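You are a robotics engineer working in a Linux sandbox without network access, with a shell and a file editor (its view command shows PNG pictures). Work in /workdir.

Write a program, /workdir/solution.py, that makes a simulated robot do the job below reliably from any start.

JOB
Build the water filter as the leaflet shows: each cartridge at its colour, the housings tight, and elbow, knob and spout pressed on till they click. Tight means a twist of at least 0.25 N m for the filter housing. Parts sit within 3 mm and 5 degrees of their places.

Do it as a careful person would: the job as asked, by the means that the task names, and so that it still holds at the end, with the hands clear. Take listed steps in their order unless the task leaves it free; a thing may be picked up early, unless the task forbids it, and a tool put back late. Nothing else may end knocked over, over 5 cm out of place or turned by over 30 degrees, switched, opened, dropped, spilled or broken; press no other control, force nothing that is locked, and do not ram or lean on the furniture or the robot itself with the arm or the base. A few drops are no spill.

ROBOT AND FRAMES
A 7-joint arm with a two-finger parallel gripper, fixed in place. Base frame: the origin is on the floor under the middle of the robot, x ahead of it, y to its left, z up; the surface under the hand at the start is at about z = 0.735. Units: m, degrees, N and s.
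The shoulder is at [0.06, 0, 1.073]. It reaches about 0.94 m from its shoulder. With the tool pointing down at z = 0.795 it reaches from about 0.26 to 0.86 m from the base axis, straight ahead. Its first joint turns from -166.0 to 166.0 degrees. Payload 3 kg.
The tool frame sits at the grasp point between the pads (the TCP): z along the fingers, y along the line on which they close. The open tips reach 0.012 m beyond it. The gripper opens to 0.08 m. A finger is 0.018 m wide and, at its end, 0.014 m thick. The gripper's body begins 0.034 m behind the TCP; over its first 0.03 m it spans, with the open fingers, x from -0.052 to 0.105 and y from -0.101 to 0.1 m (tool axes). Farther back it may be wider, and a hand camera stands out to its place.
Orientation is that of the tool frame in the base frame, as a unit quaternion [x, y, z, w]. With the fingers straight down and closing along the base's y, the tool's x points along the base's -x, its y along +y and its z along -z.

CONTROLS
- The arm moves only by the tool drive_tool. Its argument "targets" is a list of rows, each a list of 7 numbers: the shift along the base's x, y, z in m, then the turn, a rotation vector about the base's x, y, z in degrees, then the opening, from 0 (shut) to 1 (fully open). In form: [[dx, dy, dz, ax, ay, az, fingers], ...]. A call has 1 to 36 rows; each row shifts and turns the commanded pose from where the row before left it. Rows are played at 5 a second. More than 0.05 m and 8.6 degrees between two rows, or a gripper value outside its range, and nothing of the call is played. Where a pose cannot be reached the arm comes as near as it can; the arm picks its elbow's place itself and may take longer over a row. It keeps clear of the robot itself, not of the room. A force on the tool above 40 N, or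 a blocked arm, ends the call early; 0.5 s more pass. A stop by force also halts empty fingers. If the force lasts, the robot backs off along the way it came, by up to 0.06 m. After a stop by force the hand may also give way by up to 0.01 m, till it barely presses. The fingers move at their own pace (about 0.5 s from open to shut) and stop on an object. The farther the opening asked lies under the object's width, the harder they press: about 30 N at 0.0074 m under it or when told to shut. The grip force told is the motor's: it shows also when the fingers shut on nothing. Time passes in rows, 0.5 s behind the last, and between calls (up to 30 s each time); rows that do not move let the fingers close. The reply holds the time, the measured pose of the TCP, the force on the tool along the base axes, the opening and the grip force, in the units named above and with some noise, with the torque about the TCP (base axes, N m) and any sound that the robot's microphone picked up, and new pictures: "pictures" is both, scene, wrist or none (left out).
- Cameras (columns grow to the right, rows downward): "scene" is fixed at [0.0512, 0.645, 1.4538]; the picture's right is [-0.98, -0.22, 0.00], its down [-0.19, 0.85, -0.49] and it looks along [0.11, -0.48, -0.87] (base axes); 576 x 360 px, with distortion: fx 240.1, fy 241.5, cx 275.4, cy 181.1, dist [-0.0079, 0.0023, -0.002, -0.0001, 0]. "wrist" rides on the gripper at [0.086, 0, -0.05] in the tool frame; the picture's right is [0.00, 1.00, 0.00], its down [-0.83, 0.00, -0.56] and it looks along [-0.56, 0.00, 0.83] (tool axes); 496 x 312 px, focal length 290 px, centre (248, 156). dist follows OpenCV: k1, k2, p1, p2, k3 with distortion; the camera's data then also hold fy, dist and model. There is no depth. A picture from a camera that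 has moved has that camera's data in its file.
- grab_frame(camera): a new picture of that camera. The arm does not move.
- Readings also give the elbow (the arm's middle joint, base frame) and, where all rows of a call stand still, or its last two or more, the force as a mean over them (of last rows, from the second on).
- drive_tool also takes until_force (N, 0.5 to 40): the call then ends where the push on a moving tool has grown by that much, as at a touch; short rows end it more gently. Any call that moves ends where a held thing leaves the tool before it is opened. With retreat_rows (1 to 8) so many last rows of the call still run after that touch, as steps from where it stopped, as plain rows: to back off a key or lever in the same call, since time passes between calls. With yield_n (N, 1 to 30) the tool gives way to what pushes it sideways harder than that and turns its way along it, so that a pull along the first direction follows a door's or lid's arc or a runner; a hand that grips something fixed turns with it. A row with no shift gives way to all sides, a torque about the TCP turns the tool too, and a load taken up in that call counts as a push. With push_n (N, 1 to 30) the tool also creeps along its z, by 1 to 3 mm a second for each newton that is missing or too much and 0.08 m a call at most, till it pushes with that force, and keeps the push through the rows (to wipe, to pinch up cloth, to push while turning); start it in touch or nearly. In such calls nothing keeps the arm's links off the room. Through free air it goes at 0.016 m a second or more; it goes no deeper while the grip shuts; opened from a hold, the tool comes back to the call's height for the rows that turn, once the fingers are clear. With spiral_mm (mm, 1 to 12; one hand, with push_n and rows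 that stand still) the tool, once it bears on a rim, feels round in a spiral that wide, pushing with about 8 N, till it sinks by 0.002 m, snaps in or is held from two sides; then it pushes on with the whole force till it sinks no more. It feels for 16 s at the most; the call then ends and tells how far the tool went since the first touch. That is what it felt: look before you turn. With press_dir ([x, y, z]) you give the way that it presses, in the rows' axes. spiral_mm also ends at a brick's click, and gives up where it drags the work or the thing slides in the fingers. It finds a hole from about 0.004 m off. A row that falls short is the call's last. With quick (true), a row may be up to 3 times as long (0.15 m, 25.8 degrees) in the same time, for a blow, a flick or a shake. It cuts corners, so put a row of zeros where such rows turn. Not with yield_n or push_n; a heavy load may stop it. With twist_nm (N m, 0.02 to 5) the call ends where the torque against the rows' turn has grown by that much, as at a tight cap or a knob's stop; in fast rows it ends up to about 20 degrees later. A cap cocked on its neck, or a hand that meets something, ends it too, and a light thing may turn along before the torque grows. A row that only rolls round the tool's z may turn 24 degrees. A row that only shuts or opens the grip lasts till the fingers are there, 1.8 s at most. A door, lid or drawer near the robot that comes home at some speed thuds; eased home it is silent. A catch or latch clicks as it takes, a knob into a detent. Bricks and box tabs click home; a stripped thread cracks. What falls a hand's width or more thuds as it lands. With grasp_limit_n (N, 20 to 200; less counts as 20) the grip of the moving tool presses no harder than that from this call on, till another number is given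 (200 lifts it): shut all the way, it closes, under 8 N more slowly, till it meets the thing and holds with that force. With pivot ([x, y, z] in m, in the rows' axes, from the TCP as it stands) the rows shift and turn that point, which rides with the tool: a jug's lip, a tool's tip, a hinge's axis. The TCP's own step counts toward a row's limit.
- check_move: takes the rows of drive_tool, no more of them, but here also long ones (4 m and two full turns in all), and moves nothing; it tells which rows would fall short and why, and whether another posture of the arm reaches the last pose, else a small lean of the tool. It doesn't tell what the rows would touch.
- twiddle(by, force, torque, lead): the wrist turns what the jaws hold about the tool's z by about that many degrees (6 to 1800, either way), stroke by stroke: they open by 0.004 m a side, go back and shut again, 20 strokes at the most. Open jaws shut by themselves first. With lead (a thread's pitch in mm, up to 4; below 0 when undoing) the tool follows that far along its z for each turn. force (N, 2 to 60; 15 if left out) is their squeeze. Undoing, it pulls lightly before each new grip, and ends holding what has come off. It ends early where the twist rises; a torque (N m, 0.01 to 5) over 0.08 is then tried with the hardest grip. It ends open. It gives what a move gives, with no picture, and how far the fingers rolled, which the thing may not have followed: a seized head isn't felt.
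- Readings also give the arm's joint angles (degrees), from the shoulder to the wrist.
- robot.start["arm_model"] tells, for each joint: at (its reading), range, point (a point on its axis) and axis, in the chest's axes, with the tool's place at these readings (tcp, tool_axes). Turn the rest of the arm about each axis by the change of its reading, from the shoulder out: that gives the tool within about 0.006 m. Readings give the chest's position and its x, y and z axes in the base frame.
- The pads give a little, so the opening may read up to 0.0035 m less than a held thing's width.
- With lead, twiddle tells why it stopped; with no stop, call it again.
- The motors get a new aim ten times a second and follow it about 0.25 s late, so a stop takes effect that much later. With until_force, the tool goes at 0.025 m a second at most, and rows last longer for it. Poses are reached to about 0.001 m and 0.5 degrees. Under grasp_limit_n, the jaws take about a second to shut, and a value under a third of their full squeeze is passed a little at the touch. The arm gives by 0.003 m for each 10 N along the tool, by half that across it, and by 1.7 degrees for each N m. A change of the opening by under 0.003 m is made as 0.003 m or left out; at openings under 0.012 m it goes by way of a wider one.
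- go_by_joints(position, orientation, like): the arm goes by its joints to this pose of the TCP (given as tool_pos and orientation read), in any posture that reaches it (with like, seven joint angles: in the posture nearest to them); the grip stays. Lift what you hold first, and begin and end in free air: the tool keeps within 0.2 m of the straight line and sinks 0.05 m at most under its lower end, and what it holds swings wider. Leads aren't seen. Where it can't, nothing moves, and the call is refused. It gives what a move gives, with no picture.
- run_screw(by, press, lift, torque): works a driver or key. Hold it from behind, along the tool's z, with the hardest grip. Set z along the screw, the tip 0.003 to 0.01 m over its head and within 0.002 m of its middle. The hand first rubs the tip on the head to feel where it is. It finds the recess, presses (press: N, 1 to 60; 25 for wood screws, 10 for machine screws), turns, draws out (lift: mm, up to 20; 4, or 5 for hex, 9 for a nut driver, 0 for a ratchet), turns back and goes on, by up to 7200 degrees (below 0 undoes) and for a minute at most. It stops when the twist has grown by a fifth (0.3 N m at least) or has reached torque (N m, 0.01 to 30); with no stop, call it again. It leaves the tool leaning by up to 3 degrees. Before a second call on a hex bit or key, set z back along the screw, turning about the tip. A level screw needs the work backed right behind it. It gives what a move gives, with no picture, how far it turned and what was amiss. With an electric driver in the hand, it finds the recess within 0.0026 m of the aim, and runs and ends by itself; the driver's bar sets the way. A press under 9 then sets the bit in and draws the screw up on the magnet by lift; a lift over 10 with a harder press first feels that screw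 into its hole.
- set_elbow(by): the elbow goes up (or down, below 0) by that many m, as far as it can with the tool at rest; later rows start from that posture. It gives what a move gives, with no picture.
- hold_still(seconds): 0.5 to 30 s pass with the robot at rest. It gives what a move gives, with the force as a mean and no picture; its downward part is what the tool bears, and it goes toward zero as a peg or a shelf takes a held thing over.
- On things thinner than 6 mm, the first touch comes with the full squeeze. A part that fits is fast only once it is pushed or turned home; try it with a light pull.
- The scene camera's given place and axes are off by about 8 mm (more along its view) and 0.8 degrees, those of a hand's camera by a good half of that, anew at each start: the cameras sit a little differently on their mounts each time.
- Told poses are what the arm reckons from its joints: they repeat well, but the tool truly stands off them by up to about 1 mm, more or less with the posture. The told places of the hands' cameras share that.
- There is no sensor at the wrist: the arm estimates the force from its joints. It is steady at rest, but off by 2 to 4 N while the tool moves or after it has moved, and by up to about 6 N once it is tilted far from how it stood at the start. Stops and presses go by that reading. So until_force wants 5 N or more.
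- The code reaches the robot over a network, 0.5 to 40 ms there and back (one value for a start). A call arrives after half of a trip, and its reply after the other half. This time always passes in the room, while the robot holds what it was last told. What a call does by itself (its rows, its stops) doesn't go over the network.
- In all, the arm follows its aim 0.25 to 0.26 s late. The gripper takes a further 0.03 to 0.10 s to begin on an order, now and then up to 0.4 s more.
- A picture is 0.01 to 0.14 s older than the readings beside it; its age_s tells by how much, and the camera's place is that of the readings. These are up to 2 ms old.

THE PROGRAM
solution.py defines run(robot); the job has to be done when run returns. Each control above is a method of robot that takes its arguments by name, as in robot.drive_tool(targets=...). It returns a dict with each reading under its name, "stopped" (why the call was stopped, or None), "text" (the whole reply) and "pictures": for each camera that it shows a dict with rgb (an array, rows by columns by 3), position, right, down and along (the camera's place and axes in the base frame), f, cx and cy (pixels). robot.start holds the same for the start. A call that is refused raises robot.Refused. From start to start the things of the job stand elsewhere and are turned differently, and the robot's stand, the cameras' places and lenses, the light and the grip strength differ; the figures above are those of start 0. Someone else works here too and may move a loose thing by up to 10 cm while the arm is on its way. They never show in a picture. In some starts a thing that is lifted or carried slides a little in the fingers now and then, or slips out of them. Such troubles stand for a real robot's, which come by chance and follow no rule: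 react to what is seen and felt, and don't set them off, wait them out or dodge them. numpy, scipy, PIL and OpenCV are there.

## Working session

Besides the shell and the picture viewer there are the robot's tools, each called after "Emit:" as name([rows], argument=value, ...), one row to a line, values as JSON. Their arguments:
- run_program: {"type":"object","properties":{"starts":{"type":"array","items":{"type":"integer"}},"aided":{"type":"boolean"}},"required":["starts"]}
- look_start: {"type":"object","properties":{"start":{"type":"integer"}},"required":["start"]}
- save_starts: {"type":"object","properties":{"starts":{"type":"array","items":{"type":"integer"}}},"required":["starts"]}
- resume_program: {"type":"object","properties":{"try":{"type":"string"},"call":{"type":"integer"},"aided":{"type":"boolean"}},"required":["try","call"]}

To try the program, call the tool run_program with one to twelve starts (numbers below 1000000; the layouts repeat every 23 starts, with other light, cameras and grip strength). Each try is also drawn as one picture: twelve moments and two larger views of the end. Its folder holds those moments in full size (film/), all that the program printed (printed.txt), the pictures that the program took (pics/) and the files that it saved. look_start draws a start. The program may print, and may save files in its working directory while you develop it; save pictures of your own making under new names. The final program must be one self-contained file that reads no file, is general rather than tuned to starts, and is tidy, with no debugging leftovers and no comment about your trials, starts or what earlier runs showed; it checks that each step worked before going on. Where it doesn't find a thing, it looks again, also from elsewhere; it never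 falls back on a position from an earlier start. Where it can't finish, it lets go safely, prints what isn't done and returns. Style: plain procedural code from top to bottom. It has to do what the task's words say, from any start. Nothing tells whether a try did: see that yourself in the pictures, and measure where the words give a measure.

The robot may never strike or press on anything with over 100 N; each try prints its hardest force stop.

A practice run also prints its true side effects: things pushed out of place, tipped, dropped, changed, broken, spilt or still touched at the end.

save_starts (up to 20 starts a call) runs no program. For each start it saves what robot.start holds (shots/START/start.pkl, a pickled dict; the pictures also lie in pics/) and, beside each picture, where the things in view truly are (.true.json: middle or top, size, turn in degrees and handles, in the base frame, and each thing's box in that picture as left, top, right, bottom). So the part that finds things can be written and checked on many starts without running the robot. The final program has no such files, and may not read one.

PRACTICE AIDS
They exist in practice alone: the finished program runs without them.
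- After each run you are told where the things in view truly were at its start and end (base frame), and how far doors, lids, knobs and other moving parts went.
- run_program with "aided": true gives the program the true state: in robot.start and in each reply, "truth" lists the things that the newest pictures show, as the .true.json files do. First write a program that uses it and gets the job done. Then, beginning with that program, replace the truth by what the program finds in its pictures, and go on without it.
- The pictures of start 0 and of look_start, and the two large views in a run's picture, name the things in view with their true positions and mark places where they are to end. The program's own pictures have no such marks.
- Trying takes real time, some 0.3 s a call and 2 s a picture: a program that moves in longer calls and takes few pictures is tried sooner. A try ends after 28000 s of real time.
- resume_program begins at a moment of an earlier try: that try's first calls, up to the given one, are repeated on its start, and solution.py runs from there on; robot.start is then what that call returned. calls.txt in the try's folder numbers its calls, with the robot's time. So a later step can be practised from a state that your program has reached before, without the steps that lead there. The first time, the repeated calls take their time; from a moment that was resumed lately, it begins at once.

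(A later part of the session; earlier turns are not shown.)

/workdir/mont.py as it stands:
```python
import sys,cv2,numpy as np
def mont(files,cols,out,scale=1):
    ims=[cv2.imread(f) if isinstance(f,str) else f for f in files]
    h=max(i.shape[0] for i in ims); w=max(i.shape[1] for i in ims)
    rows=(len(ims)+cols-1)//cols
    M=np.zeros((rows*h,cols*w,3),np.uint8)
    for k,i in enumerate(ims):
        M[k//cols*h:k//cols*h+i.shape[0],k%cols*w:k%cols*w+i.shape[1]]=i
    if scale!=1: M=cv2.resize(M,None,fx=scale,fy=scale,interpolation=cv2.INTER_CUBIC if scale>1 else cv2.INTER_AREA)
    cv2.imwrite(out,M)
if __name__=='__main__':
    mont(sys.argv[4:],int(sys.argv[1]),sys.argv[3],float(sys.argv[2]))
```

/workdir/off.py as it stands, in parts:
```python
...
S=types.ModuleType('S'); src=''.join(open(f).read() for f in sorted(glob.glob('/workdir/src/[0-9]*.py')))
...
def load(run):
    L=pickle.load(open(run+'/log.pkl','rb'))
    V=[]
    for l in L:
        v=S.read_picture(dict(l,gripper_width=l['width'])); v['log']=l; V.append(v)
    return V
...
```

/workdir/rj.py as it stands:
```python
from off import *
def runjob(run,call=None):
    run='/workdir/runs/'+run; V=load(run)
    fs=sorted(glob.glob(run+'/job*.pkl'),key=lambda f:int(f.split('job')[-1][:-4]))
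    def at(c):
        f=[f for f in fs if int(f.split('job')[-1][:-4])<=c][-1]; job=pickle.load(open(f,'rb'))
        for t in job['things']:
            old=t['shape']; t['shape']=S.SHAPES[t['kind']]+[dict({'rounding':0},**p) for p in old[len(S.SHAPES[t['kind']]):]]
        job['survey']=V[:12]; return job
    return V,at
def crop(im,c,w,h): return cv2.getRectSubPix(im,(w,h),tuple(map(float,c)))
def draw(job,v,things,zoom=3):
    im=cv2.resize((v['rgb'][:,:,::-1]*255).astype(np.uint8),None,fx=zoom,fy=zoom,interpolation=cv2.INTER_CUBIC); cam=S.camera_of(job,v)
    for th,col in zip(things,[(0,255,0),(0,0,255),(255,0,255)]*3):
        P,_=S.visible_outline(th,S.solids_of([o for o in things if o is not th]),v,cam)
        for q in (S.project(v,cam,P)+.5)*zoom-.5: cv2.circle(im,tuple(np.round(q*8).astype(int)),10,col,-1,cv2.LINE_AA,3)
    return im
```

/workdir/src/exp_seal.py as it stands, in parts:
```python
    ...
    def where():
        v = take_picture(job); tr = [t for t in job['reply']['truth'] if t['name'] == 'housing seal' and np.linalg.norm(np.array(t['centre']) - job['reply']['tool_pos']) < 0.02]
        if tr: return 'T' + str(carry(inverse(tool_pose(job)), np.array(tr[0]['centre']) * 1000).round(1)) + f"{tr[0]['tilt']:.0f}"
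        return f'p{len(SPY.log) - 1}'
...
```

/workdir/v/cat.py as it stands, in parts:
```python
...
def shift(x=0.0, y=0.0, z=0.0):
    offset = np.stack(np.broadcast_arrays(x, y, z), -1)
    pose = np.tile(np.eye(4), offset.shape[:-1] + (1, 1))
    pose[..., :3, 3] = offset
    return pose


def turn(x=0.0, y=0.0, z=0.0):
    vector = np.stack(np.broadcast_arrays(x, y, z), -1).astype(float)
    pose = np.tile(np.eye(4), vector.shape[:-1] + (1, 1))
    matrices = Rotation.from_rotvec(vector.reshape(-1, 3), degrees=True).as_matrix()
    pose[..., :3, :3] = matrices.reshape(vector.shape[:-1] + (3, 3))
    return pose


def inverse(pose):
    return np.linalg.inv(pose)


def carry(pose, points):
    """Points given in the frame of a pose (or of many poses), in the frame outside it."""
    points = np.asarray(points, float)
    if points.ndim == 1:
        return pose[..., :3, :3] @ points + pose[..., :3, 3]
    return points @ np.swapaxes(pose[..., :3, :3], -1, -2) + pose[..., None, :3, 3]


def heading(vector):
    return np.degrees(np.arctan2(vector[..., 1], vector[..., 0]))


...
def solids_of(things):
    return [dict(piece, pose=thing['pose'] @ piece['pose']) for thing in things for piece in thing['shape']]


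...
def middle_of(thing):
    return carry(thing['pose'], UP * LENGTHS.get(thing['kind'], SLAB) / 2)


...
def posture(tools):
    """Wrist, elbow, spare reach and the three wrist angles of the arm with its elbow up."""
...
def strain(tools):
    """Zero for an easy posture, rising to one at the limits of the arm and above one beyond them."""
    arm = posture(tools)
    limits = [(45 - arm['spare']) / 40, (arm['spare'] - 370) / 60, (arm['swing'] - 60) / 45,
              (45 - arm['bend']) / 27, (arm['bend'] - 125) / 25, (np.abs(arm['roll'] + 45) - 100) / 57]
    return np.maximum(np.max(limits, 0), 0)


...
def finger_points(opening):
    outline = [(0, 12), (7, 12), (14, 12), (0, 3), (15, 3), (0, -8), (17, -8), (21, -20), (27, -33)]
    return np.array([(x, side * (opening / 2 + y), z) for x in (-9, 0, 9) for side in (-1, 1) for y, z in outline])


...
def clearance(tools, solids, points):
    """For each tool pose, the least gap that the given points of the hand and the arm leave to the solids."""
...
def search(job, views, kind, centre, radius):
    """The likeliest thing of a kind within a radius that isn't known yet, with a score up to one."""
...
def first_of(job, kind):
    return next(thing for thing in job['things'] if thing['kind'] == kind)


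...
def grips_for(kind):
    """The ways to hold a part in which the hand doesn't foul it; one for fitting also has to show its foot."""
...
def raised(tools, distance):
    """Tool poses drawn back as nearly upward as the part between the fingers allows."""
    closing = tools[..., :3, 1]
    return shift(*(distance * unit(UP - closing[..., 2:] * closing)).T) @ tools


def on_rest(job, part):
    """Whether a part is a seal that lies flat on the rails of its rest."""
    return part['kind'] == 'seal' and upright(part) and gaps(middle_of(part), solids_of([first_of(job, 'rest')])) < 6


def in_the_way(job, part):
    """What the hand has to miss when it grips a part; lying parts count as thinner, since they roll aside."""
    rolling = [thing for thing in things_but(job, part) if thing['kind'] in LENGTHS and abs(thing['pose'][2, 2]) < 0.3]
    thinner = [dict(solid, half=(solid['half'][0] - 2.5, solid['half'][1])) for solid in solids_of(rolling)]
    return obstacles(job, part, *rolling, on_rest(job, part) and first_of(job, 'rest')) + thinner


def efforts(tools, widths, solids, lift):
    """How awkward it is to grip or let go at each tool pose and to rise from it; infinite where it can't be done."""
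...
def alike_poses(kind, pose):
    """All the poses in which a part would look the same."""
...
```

```bash
cd /workdir && sed -n '32,40p;484,492p;512,521p' runs/026_start5/trace.txt | cut -c1-250; echo; sed -n '32,40p;104,120p' runs/026_start0/trace.txt | cut -c1-250
cat > t3.py <<'E'
from rj import *
V,at=runjob('026_start0')
job=at(103); job['held']=None
part=[p for p in job['things'] if p['kind']=='seal'][0]; rest=S.first_of(job,'rest')
print(S.on_rest(job,part), S.inverse(rest['pose'])@part['pose'], rest['pose'])
for c in (31,63): 
    j=at(c); print(S.first_of(j,'rest')['pose'][:3,3],[S.carry(S.inverse(S.first_of(j,'rest')['pose']),S.middle_of(p)) for p in j['things'] if p['kind']=='seal'])
E
python3 t3.py
```

```text
32 1r d[0. 0. 0.] a[0. 0. 0.] o77  -> p[546.4 384.4 842.6] q[  -2   52   47   92  -27   71 -138] f[0.8, 1.0, 0.0] w77.0 g0.0  
33 26r d[-40.3  -6.6 -49.5] a[ -30.   -26.5 -140.8] o77  -> p[507.2 377.8 793.7] q[ 24  35  16 114 -16  38   6] f[2.0, 1.3, 0.9] w77.0 g0.0  
34 1r d[0. 0. 0.] a[0. 0. 0.] o77 {'pictures': 'wrist'} -> p[507.1 377.5 793.6] q[ 24  35  16 114 -16  38   6] f[2.0, 1.0, 0.9] w77.0 g0.1  
35 8r d[ -0.8  -0.  -30.1] a[0. 0. 0.] o77 {'until_force': 7.0} -> p[506.4 377.8 764.2] q[ 25  39  15 113 -17  35   7] f[-0.7, -1.2, 4.5] w76.8 g0.0  
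36 1r d[0. 0. 0.] a[0. 0. 0.] o56  -> p[505.4 378.4 764.2] q[ 26  38  14 114 -17  35   7] f[0.7, -0.9, 2.0] w60.0 g0.1 stopped in row 1: the force on the tool passed its limit at 40 N (the  
37 1r d[0. 0. 0.] a[0. 0. 0.] o0  -> p[505.5 377.4 764.6] q[ 25  38  15 114 -17  35   7] f[0.5, -0.4, -0.7] w25.6 g29.0  
38 4r d[ 0.  0. 32.] a[0. 0. 0.] o0 {'until_force': 15} -> p[505.6 377.3 796.3] q[ 24  34  16 115 -16  38   6] f[1.5, 0.7, -1.1] w25.6 g28.6  
39 9r d[ 81.8 109.   54.5] a[0.  0.2 0.1] o0  -> p[587.1 487.7 850.4] q[ 31  49  16  78 -15  60   5] f[0.7, 1.4, 2.7] w25.6 g29.3  
40 1r d[0. 0. 0.] a[0. 0. 0.] o0 {'pictures': 'wrist'} -> p[587.1 487.3 850.5] q[ 31  49  16  78 -15  60   5] f[0.7, 1.4, 2.8] w25.6 g29.0  
484 1r d[0. 0. 0.] a[0. 0. 0.] o53  -> p[597.2 318.5 919.1] q[-10  31  46 110 -36  50  91] f[2.8, 1.1, -1.1] w52.8 g0.1  
485 19r d[  61.6  -43.4 -114. ] a[-1.4  5.3 89.7] o53  -> p[659.1 275.3 804.6] q[-18  56  49  99 -54  50   1] f[2.6, 1.7, 1.1] w52.8 g0.1  
486 1r d[0. 0. 0.] a[0. 0. 0.] o53 {'pictures': 'wrist'} -> p[659.2 274.8 805. ] q[-18  55  49  99 -54  50   1] f[3.6, 1.5, 1.0] w52.8 g0.1  
487 11r d[  0.5  -0.7 -40.2] a[-0.1 -0.3  0.2] o53 {'until_force': 7.0} -> p[658.7 273.9 764.1] q[-17  60  47  98 -58  48   2] f[3.0, -1.0, 0.1] w52.8 g0.0  
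488 1r d[0. 0. 0.] a[0. 0. 0.] o32  -> p[658.7 273.5 764.1] q[-16  59  46  98 -58  48   3] f[1.7, -0.2, 0.0] w32.0 g0.1  
489 1r d[0. 0. 0.] a[0. 0. 0.] o0  -> p[658.7 273.5 764.1] q[-16  59  46  98 -58  48   3] f[1.7, -0.2, -0.3] w31.6 g28.0  
490 4r d[ 0.  0. 32.] a[0. 0. 0.] o0 {'until_force': 15} -> p[658.7 273.8 796.6] q[-18  56  49  99 -55  49   2] f[-0.2, 1.5, -0.7] w31.6 g28.4  
491 12r d[ -69.9 -253.2   10.1] a[ 1.   1.9 55.6] o0  -> p[631.8 115.8 810.2] q[-43  50  56 116 -58  47 -40] f[2.6, 0.3, -1.9] w0.0 g23.1 stopped in row 8: the held thing left the tool; the commanded pose is  
492 1r d[0. 0. 0.] a[0. 0. 0.] o53  -> p[631.5 116.  810.4] q[-43  50  56 116 -58  47 -40] f[0.7, 0.1, -1.9] w52.8 g0.1  
512 1r d[0. 0. 0.] a[0. 0. 0.] o59  -> p[635.  172.9 849.2] q[ 14  27   3 117 -12  35  87] f[2.0, -1.0, -0.7] w58.8 g0.1  
513 36r d[ 16.7 -21.6 -38.8] a[ 43.6  25.5 204.6] o59  -> p[652.2 151.6 810.2] q[ -25   55   46   92  -29   69 -122] f[0.8, -0.1, -0.7] w58.8 g0.0  
514 4r d[ 1.5 -2.  -3.6] a[ 8.4  0.5 17.6] o59  -> p[654.2 149.3 806.9] q[ -27   58   48   89  -30   73 -140] f[0.1, 0.8, 0.4] w58.8 g0.0  
515 1r d[0. 0. 0.] a[0. 0. 0.] o59 {'pictures': 'wrist'} -> p[654.1 149.3 806.8] q[ -27   58   48   89  -30   73 -140] f[0.2, 0.9, 0.4] w58.8 g0.0  
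516 11r d[ -0.7   0.9 -42.8] a[ 0.  -0.2  0. ] o59 {'until_force': 7.0} -> p[652.6 150.4 763.9] q[ -25   62   46   89  -32   70 -140] f[0.3, -0.8, 1.3] w58.8 g0.1  
517 1r d[0. 0. 0.] a[0. 0. 0.] o38  -> p[652.6 150.4 763.9] q[ -25   62   46   89  -32   70 -140] f[0.2, -0.8, 1.3] w37.6 g0.2  
518 1r d[0. 0. 0.] a[0. 0. 0.] o0  -> p[652.6 150.4 763.9] q[ -25   62   46   89  -32   70 -140] f[0.2, -0.8, 1.3] w36.0 g29.0  
519 4r d[ 0.  0. 32.] a[0. 0. 0.] o0 {'until_force': 15} -> p[653.  150.6 796.2] q[ -26   59   48   90  -30   72 -140] f[0.0, -0.2, -1.7] w36.0 g29.1  
520 32r d[ -65.2 -122.7   21.3] a[-105.5   47.1 -138.5] o0  -> p[646.9 134.4 810.6] q[ -25   56   44   89  -25   76 -122] f[1.3, 0.2, -0.6] w0.0 g22.5 stopped in row 5: the held thing left the tool; the commanded pose is  
521 1r d[0. 0. 0.] a[0. 0. 0.] o59  -> p[646.8 134.5 810.4] q[ -25   56   44   89  -25   76 -122] f[1.4, 0.2, -0.7] w58.4 g0.0  

32 1r d[0. 0. 0.] a[0. 0. 0.] o77  -> p[490.  458.  850.7] q[ 52  31  -5 111  -5  38  82] f[0.9, -0.2, -0.7] w77.0 g0.1  
33 14r d[ 15.9  -9.4 -58.6] a[-0.4  7.  74.8] o77  -> p[505.8 449.  792. ] q[ 33  39  13 107 -14  36   9] f[0.8, -0.4, -1.0] w77.0 g0.0  
34 1r d[0. 0. 0.] a[0. 0. 0.] o77 {'pictures': 'wrist'} -> p[505.9 448.9 792.1] q[ 33  39  13 107 -14  36   9] f[0.4, -0.4, -0.9] w77.0 g0.1  
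35 8r d[ -0.1  -0.3 -28.9] a[ 0.1 -0.2 -0.1] o77 {'until_force': 7.0} -> p[506.  448.7 763.3] q[ 33  43  12 106 -15  33  10] f[0.3, 0.7, 0.7] w77.0 g0.1  
36 1r d[0. 0. 0.] a[0. 0. 0.] o56  -> p[506.2 448.5 763.4] q[ 34  43  12 106 -15  33  10] f[0.7, 0.4, 0.2] w56.0 g0.0  
37 1r d[0. 0. 0.] a[0. 0. 0.] o0  -> p[506.2 448.5 763.6] q[ 34  43  12 106 -15  33  10] f[0.8, 0.4, 0.5] w25.4 g28.7  
38 4r d[ 0.  0. 32.] a[0. 0. 0.] o0 {'until_force': 15} -> p[505.9 448.8 795.4] q[ 33  39  13 107 -14  35   9] f[0.5, -0.1, -0.4] w25.4 g28.9  
39 9r d[ 81.7 109.6  54.1] a[ 0.1 -0.1 -0.1] o0  -> p[587.2 557.8 849.3] q[ 38  57  13  65 -13  60   7] f[0.3, 1.0, 0.4] w25.4 g28.7  
40 1r d[0. 0. 0.] a[0. 0. 0.] o0 {'pictures': 'wrist'} -> p[587.  557.8 849.5] q[ 38  56  13  65 -13  60   7] f[0.7, 1.2, 0.7] w25.4 g29.1  
104 1r d[0. 0. 0.] a[0. 0. 0.] o77  -> p[436.1 517.2 852.2] q[ 58  32  -4 107   2  41  90] f[-0.3, 0.1, -0.4] w77.1 g0.1  
105 22r d[ 12.7 -10.  -59.2] a[ -2.7   7.1 104.1] o77  -> p[447.8 507.  792.6] q[ 42  41  12 102 -13  43  -6] f[1.0, 1.1, 0.4] w77.1 g0.0  
106 1r d[0. 0. 0.] a[0. 0. 0.] o77 {'pictures': 'wrist'} -> p[447.7 506.9 792.9] q[ 42  41  12 102 -13  43  -6] f[0.9, 0.9, 0.4] w77.1 g0.1  
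107 6r d[  0.6   0.2 -20.5] a[ 0.   0.1 -0.2] o77 {'until_force': 7.0} -> p[448.4 507.  773.1] q[ 42  44  11 101 -14  42  -6] f[0.2, -0.4, 0.6] w77.1 g0.0  
108 1r d[0. 0. 0.] a[0. 0. 0.] o56  -> p[448.4 507.  773.2] q[ 42  44  11 101 -14  42  -6] f[0.2, -0.4, 0.8] w56.3 g0.4  
109 1r d[0. 0. 0.] a[0. 0. 0.] o0  -> p[448.5 507.  773.3] q[ 42  44  11 101 -14  42  -6] f[0.1, -0.4, 0.7] w25.6 g29.8  
110 4r d[ 0.  0. 32.] a[0. 0. 0.] o0 {'until_force': 15} -> p[448.8 507.1 804.7] q[ 42  40  12 102 -13  44  -6] f[0.9, -0.4, -0.4] w25.0 g29.8  
111 24r d[265.4 -76.4  54.6] a[  2.6  -3.4 120.1] o0  -> p[714.1 429.8 859.5] q[  17   59   27   65  -30   58 -140] f[0.0, 1.5, -0.4] w25.0 g30.2  
112 1r d[0. 0. 0.] a[0. 0. 0.] o0 {'pictures': 'wrist'} -> p[714.1 430.1 859.5] q[  17   59   27   64  -30   59 -141] f[-0.3, 1.3, -0.1] w25.0 g30.1  
113 3r d[ -0.    0.7 -10.2] a[0.3 0.2 0.4] o0 {'until_force': 7.0} -> p[713.9 431.6 849.5] q[  17   60   27   64  -30   58 -141] f[0.3, 0.3, -0.4] w25.0 g30.1  
114 1r d[0. 0. 0.] a[0. 0. 0.] o0 {'pictures': 'wrist'} -> p[713.8 431.4 849.2] q[  17   60   27   64  -30   58 -141] f[0.4, 0.3, -0.5] w25.0 g30.4  
115 1r d[ 0.1 -0.3 -0.1] a[-0. -0.  0.] o0  -> p[713.8 430.3 849.4] q[  17   60   27   64  -30   58 -141] f[0.6, 0.1, -0.2] w25.0 g30.1  
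116 5r d[  0.1   0.2 -20.1] a[-0.  -0.1  0. ] o0 {'until_force': 7.0} -> p[714.4 430.1 831.2] q[  18   62   26   63  -30   57 -141] f[0.4, -1.1, 1.3] w0.0 g22.6 stopped in row 5: the held thing left the tool; the commanded pose is  
117 1r d[0. 0. 0.] a[0. 0. 0.] o0 {'pictures': 'wrist'} -> p[714.3 430.2 831.2] q[  18   62   26   63  -30   57 -141] f[0.3, -1.1, 1.2] w0.0 g23.1  
118 3r d[ -0.3   0.6 -12. ] a[-0.  -0.2  0. ] o0 {'until_force': 7.0} -> p[714.4 430.3 831.2] q[  18   62   26   63  -30   57 -141] f[0.0, -1.5, 1.4] w0.0 g23.1 stopped in row 3: the force on the tool changed by as much as was aske 
119 1r d[0. 0. 0.] a[0. 0. 0.] o0 {'pictures': 'wrist'} -> p[714.4 430.3 831.2] q[  18   62   26   63  -30   57 -141] f[0.5, -1.1, 0.4] w0.0 g23.1  
120 1r d[0. 0. 0.] a[0. 0. 0.] o77  -> p[714.5 430.3 831.3] q[  18   62   26   63  -30   57 -141] f[0.6, -1.1, 0.4] w76.6 g0.1  
True [[  0.74  -0.67   0.   -84.66]
 [  0.67   0.74   0.    -1.02]
 [ -0.     0.     1.    12.21]
 [  0.     0.     0.     1.  ]] [[  0.7    0.71  -0.   508.52]
 [ -0.71   0.7    0.   447.  ]
 [  0.     0.     1.   747.  ]
 [  0.     0.     0.     1.  ]]
[504.44 448.4  747.  ] [array([ 0.72,  1.09, 15.19]), array([88.85,  0.97, 14.73]), array([-86.86,   1.2 ,  14.9 ])]
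[505.74 449.38 747.  ] [array([92.26,  0.43, 15.16]), array([-87.08,  -1.28,  14.9 ])]
```

```bash
cd /workdir && cat > t3.py <<'E'
from rj import *
V,at=runjob('026_start0')
job=at(103); job['held']=None
part=[p for p in job['things'] if p['kind']=='seal'][0]; rest=S.first_of(job,'rest')['pose']
pose=S.shift(*part['pose'][:3,3])@S.turn(z=S.heading(rest[:3,0]))
grips=S.grips_for('seal'); poses=S.alike_poses('seal',pose); tools=poses[:,None]@grips['pose']
solids=S.in_the_way(job,part)
pk=S.efforts(tools,grips['width'],solids,40)
sel=np.flatnonzero(grips['final']&(grips['cost']<1))
for i in sel:
    g=grips['pose'][i]; print(np.degrees(np.arctan2(g[2,0],-g[2,2])).round(), pk[[0,24],i], [S.clearance(tools[[0,24],i],[s],S.BODY_POINTS).min().round() for s in solids][:14])
print([t['kind'] for t in job['things']])
f=S.carry(S.inverse(rest)@tools[[0,24]][:,sel],S.finger_points(55)); print(np.where(f[...,2]<12,np.abs(f[...,1]),0).max(-1))
E
python3 t3.py
```

```text
-25.0 [ inf 2.61] [np.float32(32.0), np.float32(4.0), np.float32(29.0), np.float32(288.0), np.float32(312.0), np.float32(16.0), np.float32(77.0), np.float32(140.0), np.float32(30.0), np.float32(83.0), np.float32(157.0), np.float32(10.0), np.float32(76.0), np.float32(20.0)]
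-20.0 [ inf 2.17] [np.float32(41.0), np.float32(7.0), np.float32(29.0), np.float32(298.0), np.float32(322.0), np.float32(17.0), np.float32(84.0), np.float32(141.0), np.float32(31.0), np.float32(92.0), np.float32(157.0), np.float32(13.0), np.float32(81.0), np.float32(29.0)]
-15.0 [ inf 1.76] [np.float32(51.0), np.float32(10.0), np.float32(29.0), np.float32(305.0), np.float32(330.0), np.float32(18.0), np.float32(90.0), np.float32(143.0), np.float32(32.0), np.float32(100.0), np.float32(158.0), np.float32(17.0), np.float32(86.0), np.float32(39.0)]
-10.0 [ inf 1.34] [np.float32(59.0), np.float32(13.0), np.float32(29.0), np.float32(312.0), np.float32(336.0), np.float32(20.0), np.float32(95.0), np.float32(146.0), np.float32(34.0), np.float32(107.0), np.float32(161.0), np.float32(20.0), np.float32(90.0), np.float32(47.0)]
-5.0 [2.92 1.01] [np.float32(61.0), np.float32(15.0), np.float32(29.0), np.float32(316.0), np.float32(340.0), np.float32(23.0), np.float32(100.0), np.float32(150.0), np.float32(37.0), np.float32(113.0), np.float32(164.0), np.float32(24.0), np.float32(94.0), np.float32(49.0)]
0.0 [2.28 0.8 ] [np.float32(62.0), np.float32(16.0), np.float32(29.0), np.float32(320.0), np.float32(343.0), np.float32(27.0), np.float32(104.0), np.float32(156.0), np.float32(40.0), np.float32(116.0), np.float32(168.0), np.float32(27.0), np.float32(98.0), np.float32(50.0)]
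5.0 [2.05 0.83] [np.float32(61.0), np.float32(15.0), np.float32(29.0), np.float32(316.0), np.float32(340.0), np.float32(23.0), np.float32(100.0), np.float32(162.0), np.float32(37.0), np.float32(113.0), np.float32(174.0), np.float32(24.0), np.float32(94.0), np.float32(49.0)]
10.0 [1.89 1.08] [np.float32(59.0), np.float32(13.0), np.float32(29.0), np.float32(312.0), np.float32(336.0), np.float32(20.0), np.float32(95.0), np.float32(170.0), np.float32(34.0), np.float32(107.0), np.float32(181.0), np.float32(20.0), np.float32(90.0), np.float32(47.0)]
15.0 [1.77 1.78] [np.float32(56.0), np.float32(10.0), np.float32(29.0), np.float32(305.0), np.float32(330.0), np.float32(18.0), np.float32(90.0), np.float32(174.0), np.float32(32.0), np.float32(100.0), np.float32(184.0), np.float32(17.0), np.float32(86.0), np.float32(44.0)]
20.0 [2.05  inf] [np.float32(53.0), np.float32(7.0), np.float32(29.0), np.float32(298.0), np.float32(322.0), np.float32(17.0), np.float32(84.0), np.float32(166.0), np.float32(31.0), np.float32(92.0), np.float32(176.0), np.float32(13.0), np.float32(81.0), np.float32(41.0)]
25.0 [2.46  inf] [np.float32(47.0), np.float32(4.0), np.float32(29.0), np.float32(288.0), np.float32(312.0), np.float32(16.0), np.float32(77.0), np.float32(157.0), np.float32(30.0), np.float32(83.0), np.float32(167.0), np.float32(10.0), np.float32(76.0), np.float32(35.0)]
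['base', 'board', 'leaflet', 'stand', 'rest', 'seal', 'housing', 'housing', 'housing', 'carbon', 'mineral', 'sediment', 'knob', 'elbow', 'spout']
[[43.52 43.52 43.52 43.52 42.52 42.52 42.52 43.52 43.52 43.52 43.52]
 [43.52 43.52 43.52 43.52 42.52 42.52 42.52 43.52 43.52 43.52 43.52]]
```

```bash
cd /workdir && sed -i 's/\[0,24\]/[12,36]/g; s/, \[S.clearance.*$/)/' t3.py && python3 t3.py
```

```text
-25.0 [inf inf]
-20.0 [inf inf]
-15.0 [inf inf]
-10.0 [inf inf]
-5.0 [inf inf]
0.0 [inf inf]
5.0 [inf inf]
10.0 [inf inf]
15.0 [inf inf]
20.0 [inf inf]
25.0 [inf inf]
['base', 'board', 'leaflet', 'stand', 'rest', 'seal', 'housing', 'housing', 'housing', 'carbon', 'mineral', 'sediment', 'knob', 'elbow', 'spout']
[[11.78 11.2  10.52  9.75  9.03 10.02 10.95 11.8  12.56 13.24 13.83]
 [13.83 13.24 12.56 11.8  10.95 10.02  9.03  9.75 10.52 11.2  11.78]]
```

```bash
cd /workdir && cat >> t3.py <<'E'
i=sel[5]
for th in job['things']:
    if th is part: continue
    so=S.solids_of([th]); print(th['kind'],S.middle_of(th).round(),S.clearance(tools[[12,36],i],so,S.BODY_POINTS).round(),S.clearance(tools[[12,36],i],so,S.finger_points(62)).round(1))
print(S.strain(tools[[12,36],i]),S.posture(tools[[12,36],i])['roll'])
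E
python3 t3.py | tail -16
```

```text
 [13.83 13.24 12.56 11.8  10.95 10.02  9.03  9.75 10.52 11.2  11.78]]
base [651. 494. 764.] [42. 32.] [75.7 75.7]
board [623. 468. 764.] [50. 50.] [4.2 4.2]
leaflet [623. 468. 764.] [228. 184.] [258.9 258.9]
stand [878. 311. 764.] [411. 411.] [410.9 410.9]
rest [509. 447. 764.] [38. 38.] [-4.2 -4.2]
housing [421. 615. 808.] [-1. -1.] [35. 35.]
housing [344. 657. 773.] [57. 57.] [99.2 99.2]
housing [480. 777. 774.] [132. 126.] [167.7 167.7]
carbon [741. 230. 796.] [331. 331.] [331.1 331.1]
mineral [698.  49. 751.] [442. 442.] [442. 442.]
sediment [898. 206. 784.] [479. 479.] [479. 479.]
knob [695. 299. 756.] [210. 210.] [252.1 252.1]
elbow [626. 321. 762.] [145. 145.] [186.7 186.7]
spout [872. 310. 844.] [354. 354.] [354. 354.]
[0.46 0.48] [   7.86 -172.14]
```

```bash
cd /workdir && cat >> t3.py <<'E'
for i in sel:
    g=grips['pose'][i]; T=tools[[12,36],i]
    print(np.degrees(np.arctan2(g[2,0],-g[2,2])).round(),S.clearance(T,solids,S.BODY_POINTS).round(),S.clearance(S.raised(T,40),solids,S.BODY_POINTS).round(),S.clearance(T,solids,S.finger_points(62)).round(1),S.strain(T))
E
python3 t3.py | tail -11
```

```text
-25.0 [ 21. -23.] [ 21. -18.] [1.4 1.4] [0.98 0.52]
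-20.0 [ 17. -23.] [ 17. -15.] [1.8 1.8] [1.3  0.52]
-15.0 [ 12. -21.] [ 12. -12.] [2.2 2.2] [1.32 0.51]
-10.0 [  7. -15.] [ 7. -9.] [2.8 2.8] [1.04 0.5 ]
-5.0 [ 3. -9.] [ 3. -5.] [3.5 3.5] [0.75 0.49]
0.0 [-1. -1.] [-1. -1.] [4.2 4.2] [0.46 0.48]
5.0 [-9.  3.] [-5.  3.] [3.5 3.5] [0.17 0.75]
10.0 [-15.   7.] [-9.  7.] [2.8 2.8] [0.   1.04]
15.0 [-21.  12.] [-12.  12.] [2.2 2.2] [0.   1.32]
20.0 [-23.  17.] [-15.  17.] [1.8 1.8] [0.  1.3]
25.0 [-23.  21.] [-18.  21.] [1.4 1.4] [0.   0.98]
```

```bash
cd /workdir && python3 -c "
import pickle
s=pickle.load(open('shots/0/start.pkl','rb')); print(s['arm_model'])"; cat runs/02[26]_*/trace.txt | python3 -c "
import sys,re,numpy as np
Q=np.array([[int(x) for x in re.search(r' q\[(.*?)\]',l).group(1).split()] for l in sys.stdin]); print(Q.min(0),Q.max(0)); print(Q[np.argsort(Q[:,5])[:200:10]])"
```

```text
{'at': [23.1, -29.64, 1.5, 153.62, 0.84, 56.05, 23.89], 'range': [[-164.0, 164.0], [-99.0, 99.0], [-164.0, 164.0], [6.0, 174.0], [-164.0, 164.0], [-33.0, 179.0], [-209.0, 119.0]], 'point': [[0.06, 0.0, 0.0], [0.06, 0.0, 0.0], [-0.0838, -0.0613, 0.2746], [-0.0187, -0.0312, 0.3154], [0.314, 0.1177, 0.1692], [0.314, 0.1177, 0.1692], [0.3945, 0.1533, 0.0621]], 'axis': [[0.0, 0.0, 1.0], [-0.3923, 0.9199, 0.0], [-0.455, -0.194, 0.8691], [-0.4131, 0.9106, -0.013], [0.7581, 0.3359, -0.559], [-0.4057, 0.914, -0.0008], [-0.0003, -0.0011, -1.0]], 'slides': [False, False, False, False, False, False, False], 'tcp': [0.3944, 0.1532, -0.0379], 'tool_axes': [[-1.0, -0.0007, 0.0003], [-0.0007, 1.0, -0.0011], [-0.0003, -0.0011, -1.0]]}
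[ -92  -46  -89   49  -96   20 -188] [ 94  84 123 152  76 126 116]
[[  -5   32   45  130   -6   20  -68]
 [  -3   31  -10  129   25   23   54]
 [   7   70   -3   54   -1   26 -172]
 [   8   15  -10  137   -7   27   84]
 [  25   24    6  126   38   28 -100]
 [  58   14  -48  141   11   29   75]
 [  34   42   10  108   -3   31  -89]
 [  47   42    6  106   -8   32  -75]
 [  14   42    0  105    0   33   25]
 [  34   43   12  106  -15   33   10]
 [  79   28  -32  122   16   34   68]
 [  55   44  -28  110   35   34   52]
 [  26   38   14  114  -17   35    7]
 [  58   42  -11   88  -28   35   73]
 [  52   39  -24  112   27   35   57]
 [   1    8   19  136  -14   36   92]
 [  15   61   23   74   -4   36  -55]
 [ -22   -7  -10  143   10   36  -50]
 [  26   40   12  106  -13   36    1]
 [  34   34   14  115  -14   37   -2]]
```

```bash
cd /workdir && cat > solution.py <<'E'
import numpy as np, pickle
from scipy.spatial.transform import Rotation as R
def run(robot):
    c=robot.start['pictures']['scene']; P=np.array(c['position']); a=np.array(c['along']); r=np.array(c['right']); out=[]
    for name,dist,z,y in (('front',.17,-a,r),('front',.17,-a,-r),('side',.22,None,r)):
        if z is None: z=-np.array(c['down'])
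        z=z/np.linalg.norm(z); y=y-y@z*z; y/=np.linalg.norm(y); M=np.array([np.cross(y,z),y,z]).T
        try:
            robot.go_by_joints(position=list(P+dist*a+(0.05*z if name=='side' else 0)),orientation=list(R.from_matrix(M).as_quat()))
            rep=robot.drive_tool(targets=[[0,0,0,0,0,0,1]],pictures='scene'); out.append(rep); print(name,rep['tool_pos'],rep['orientation'])
        except robot.Refused as e: print(name,e)
    pickle.dump(out,open('o.pkl','wb'))
E
```

```text
(no output)
```

Emit:
run_program(starts=[0], aided=true)

```text
start 0: the program ran to its end; ended at 0 s after 3 calls; force stops 0; side effects: none; picture: runs/027_start0/film.png
truly, at the start (base frame, m): filter base middle [0.651, 0.495, 0.783], turned -45.0 degrees; housing seal middle [0.443, 0.511, 0.762], turned -45.0 degrees; sediment cartridge middle [0.898, 0.206, 0.784], turned -104.0 degrees; housing seal middle [0.506, 0.449, 0.762], turned -45.0 degrees; carbon cartridge middle [0.741, 0.231, 0.796], turned 53.0 degrees; housing seal middle [0.568, 0.387, 0.762], turned -45.0 degrees; mineral cartridge middle [0.697, 0.049, 0.751], turned 136.0 degrees; filter housing middle [0.479, 0.777, 0.774], turned 58.0 degrees; filter housing middle [0.421, 0.616, 0.808], turned -45.0 degrees; filter housing middle [0.343, 0.657, 0.774], turned -146.0 degrees; spout middle [0.841, 0.308, 0.845], turned -85.0 degrees; tap knob middle [0.694, 0.3, 0.756], turned 148.0 degrees; inlet elbow middle [0.63, 0.326, 0.763], turned -135.0 degrees; seal rest middle [0.506, 0.449, 0.753], turned -45.0 degrees
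truly, at the end (base frame, m): filter base middle [0.651, 0.495, 0.783], turned -45.0 degrees; housing seal middle [0.443, 0.511, 0.762], turned -45.0 degrees; sediment cartridge middle [0.898, 0.206, 0.784], turned -104.0 degrees; housing seal middle [0.506, 0.449, 0.762], turned -45.0 degrees; carbon cartridge middle [0.741, 0.231, 0.796], turned 53.0 degrees; housing seal middle [0.568, 0.387, 0.762], turned -45.0 degrees; mineral cartridge middle [0.697, 0.049, 0.751], turned 136.0 degrees; filter housing middle [0.479, 0.777, 0.774], turned 58.0 degrees; filter housing middle [0.421, 0.616, 0.808], turned -45.0 degrees; filter housing middle [0.343, 0.657, 0.774], turned -146.0 degrees; spout middle [0.841, 0.308, 0.845], turned -85.0 degrees; tap knob middle [0.694, 0.3, 0.756], turned 148.0 degrees; inlet elbow middle [0.63, 0.326, 0.763], turned -135.0 degrees; seal rest middle [0.506, 0.449, 0.753], turned -45.0 degrees
front it found no way there; nothing moved
front it found no way there; nothing moved
side it found no way there; nothing moved
```

```bash
cd /workdir && cat > solution.py <<'E'
import numpy as np, pickle
from scipy.spatial.transform import Rotation as R
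def run(robot):
    c=robot.start['pictures']['scene']; P=np.array(c['position']); a=np.array(c['along']); r=np.array(c['right']); out=[]
    for d in (.2,.26,.33):
      for ang in range(0,360,45):
        z=np.array([-.60,.50,.62]); z/=np.linalg.norm(z); y=np.cross(z,[0,0,1.]); y/=np.linalg.norm(y); y=R.from_rotvec(z*np.radians(ang)).apply(y); M=np.array([np.cross(y,z),y,z]).T
        try:
            robot.go_by_joints(position=list(P-d*z),orientation=list(R.from_matrix(M).as_quat()))
            rep=robot.drive_tool(targets=[[0,0,0,0,0,0,1]],pictures='scene'); out.append(rep); print(d,ang,rep['tool_pos'],rep['orientation']); break
        except robot.Refused as e: pass
    pickle.dump(out,open('o.pkl','wb'))
E
```

```text
(no output)
```

Emit:
run_program(starts=[0], aided=true)

```text
start 0: the program ran to its end; ended at 8 s after 6 calls; force stops 0; side effects: none; picture: runs/028_start0/film.png
truly, at the start (base frame, m): filter base middle [0.651, 0.495, 0.783], turned -45.0 degrees; housing seal middle [0.443, 0.511, 0.762], turned -45.0 degrees; sediment cartridge middle [0.898, 0.206, 0.784], turned -104.0 degrees; housing seal middle [0.506, 0.449, 0.762], turned -45.0 degrees; carbon cartridge middle [0.741, 0.231, 0.796], turned 53.0 degrees; housing seal middle [0.568, 0.387, 0.762], turned -45.0 degrees; mineral cartridge middle [0.697, 0.049, 0.751], turned 136.0 degrees; filter housing middle [0.479, 0.777, 0.774], turned 58.0 degrees; filter housing middle [0.421, 0.616, 0.808], turned -45.0 degrees; filter housing middle [0.343, 0.657, 0.774], turned -146.0 degrees; spout middle [0.841, 0.308, 0.845], turned -85.0 degrees; tap knob middle [0.694, 0.3, 0.756], turned 148.0 degrees; inlet elbow middle [0.63, 0.326, 0.763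], turned -135.0 degrees; seal rest middle [0.506, 0.449, 0.753], turned -45.0 degrees
truly, at the end (base frame, m): filter base middle [0.651, 0.495, 0.783], turned -45.0 degrees; housing seal middle [0.443, 0.511, 0.762], turned -45.0 degrees; sediment cartridge middle [0.898, 0.206, 0.784], turned -104.0 degrees; housing seal middle [0.506, 0.449, 0.762], turned -45.0 degrees; carbon cartridge middle [0.741, 0.231, 0.796], turned 53.0 degrees; housing seal middle [0.568, 0.387, 0.762], turned -45.0 degrees; filter housing middle [0.479, 0.777, 0.774], turned 58.0 degrees; filter housing middle [0.421, 0.616, 0.808], turned -45.0 degrees; filter housing middle [0.343, 0.657, 0.774], turned -146.0 degrees; spout middle [0.841, 0.308, 0.845], turned -85.0 degrees; tap knob middle [0.694, 0.3, 0.756], turned 148.0 degrees; inlet elbow middle [0.63, 0.326, 0.763], turned -135.0 degrees
0.2 0 [0.1718, 0.5448, 1.3295] [-0.149, -0.408, -0.307, 0.847]
0.26 0 [0.2077, 0.515, 1.2925] [-0.149, -0.408, -0.307, 0.847]
0.33 0 [0.2499, 0.4795, 1.2486] [-0.147, -0.407, -0.308, 0.847]
```

```bash
cd /workdir && cat > t3.py <<'E'
from off import *
O=pickle.load(open('runs/028_start0/o.pkl','rb')); ims=[]
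for o in O[:2]:
    p=o['pictures']['scene']; T=S.shift(*np.array(o['tool_pos'])*1000); T[:3,:3]=S.Rotation.from_quat(o['orientation']).as_matrix()
    for z in (-45,-90):
        y,x=np.meshgrid(np.arange(-130,130,.25),np.arange(-70,130,.25)); W=S.carry(T,np.stack([x,y,x*0+z],-1).reshape(-1,3))-np.array(p['position'])*1000
        L=W@np.array([p['right'],p['down'],p['along']]).T; uv=L[:,:2]/L[:,2:]*p['f']+[p['cx']-.5,p['cy']-.5]
        im=cv2.remap(np.ascontiguousarray(np.asarray(p['rgb'])[:,:,::-1]),uv.reshape(*x.shape,2).astype(np.float32),None,cv2.INTER_CUBIC)
        for X in (-32,-20,0,20,32): cv2.line(im,(0,int((X+70)*4)),(im.shape[1],int((X+70)*4)),(0,0,255),1)
        for Y in (-100,-50,0,50,100): cv2.line(im,(int((Y+130)*4),0),(int((Y+130)*4),im.shape[0]),(0,255,0),1)
        ims.append(im)
mont(ims,2,'v/a.png',.8)
E
python3 t3.py
```

```text
(no output)
```

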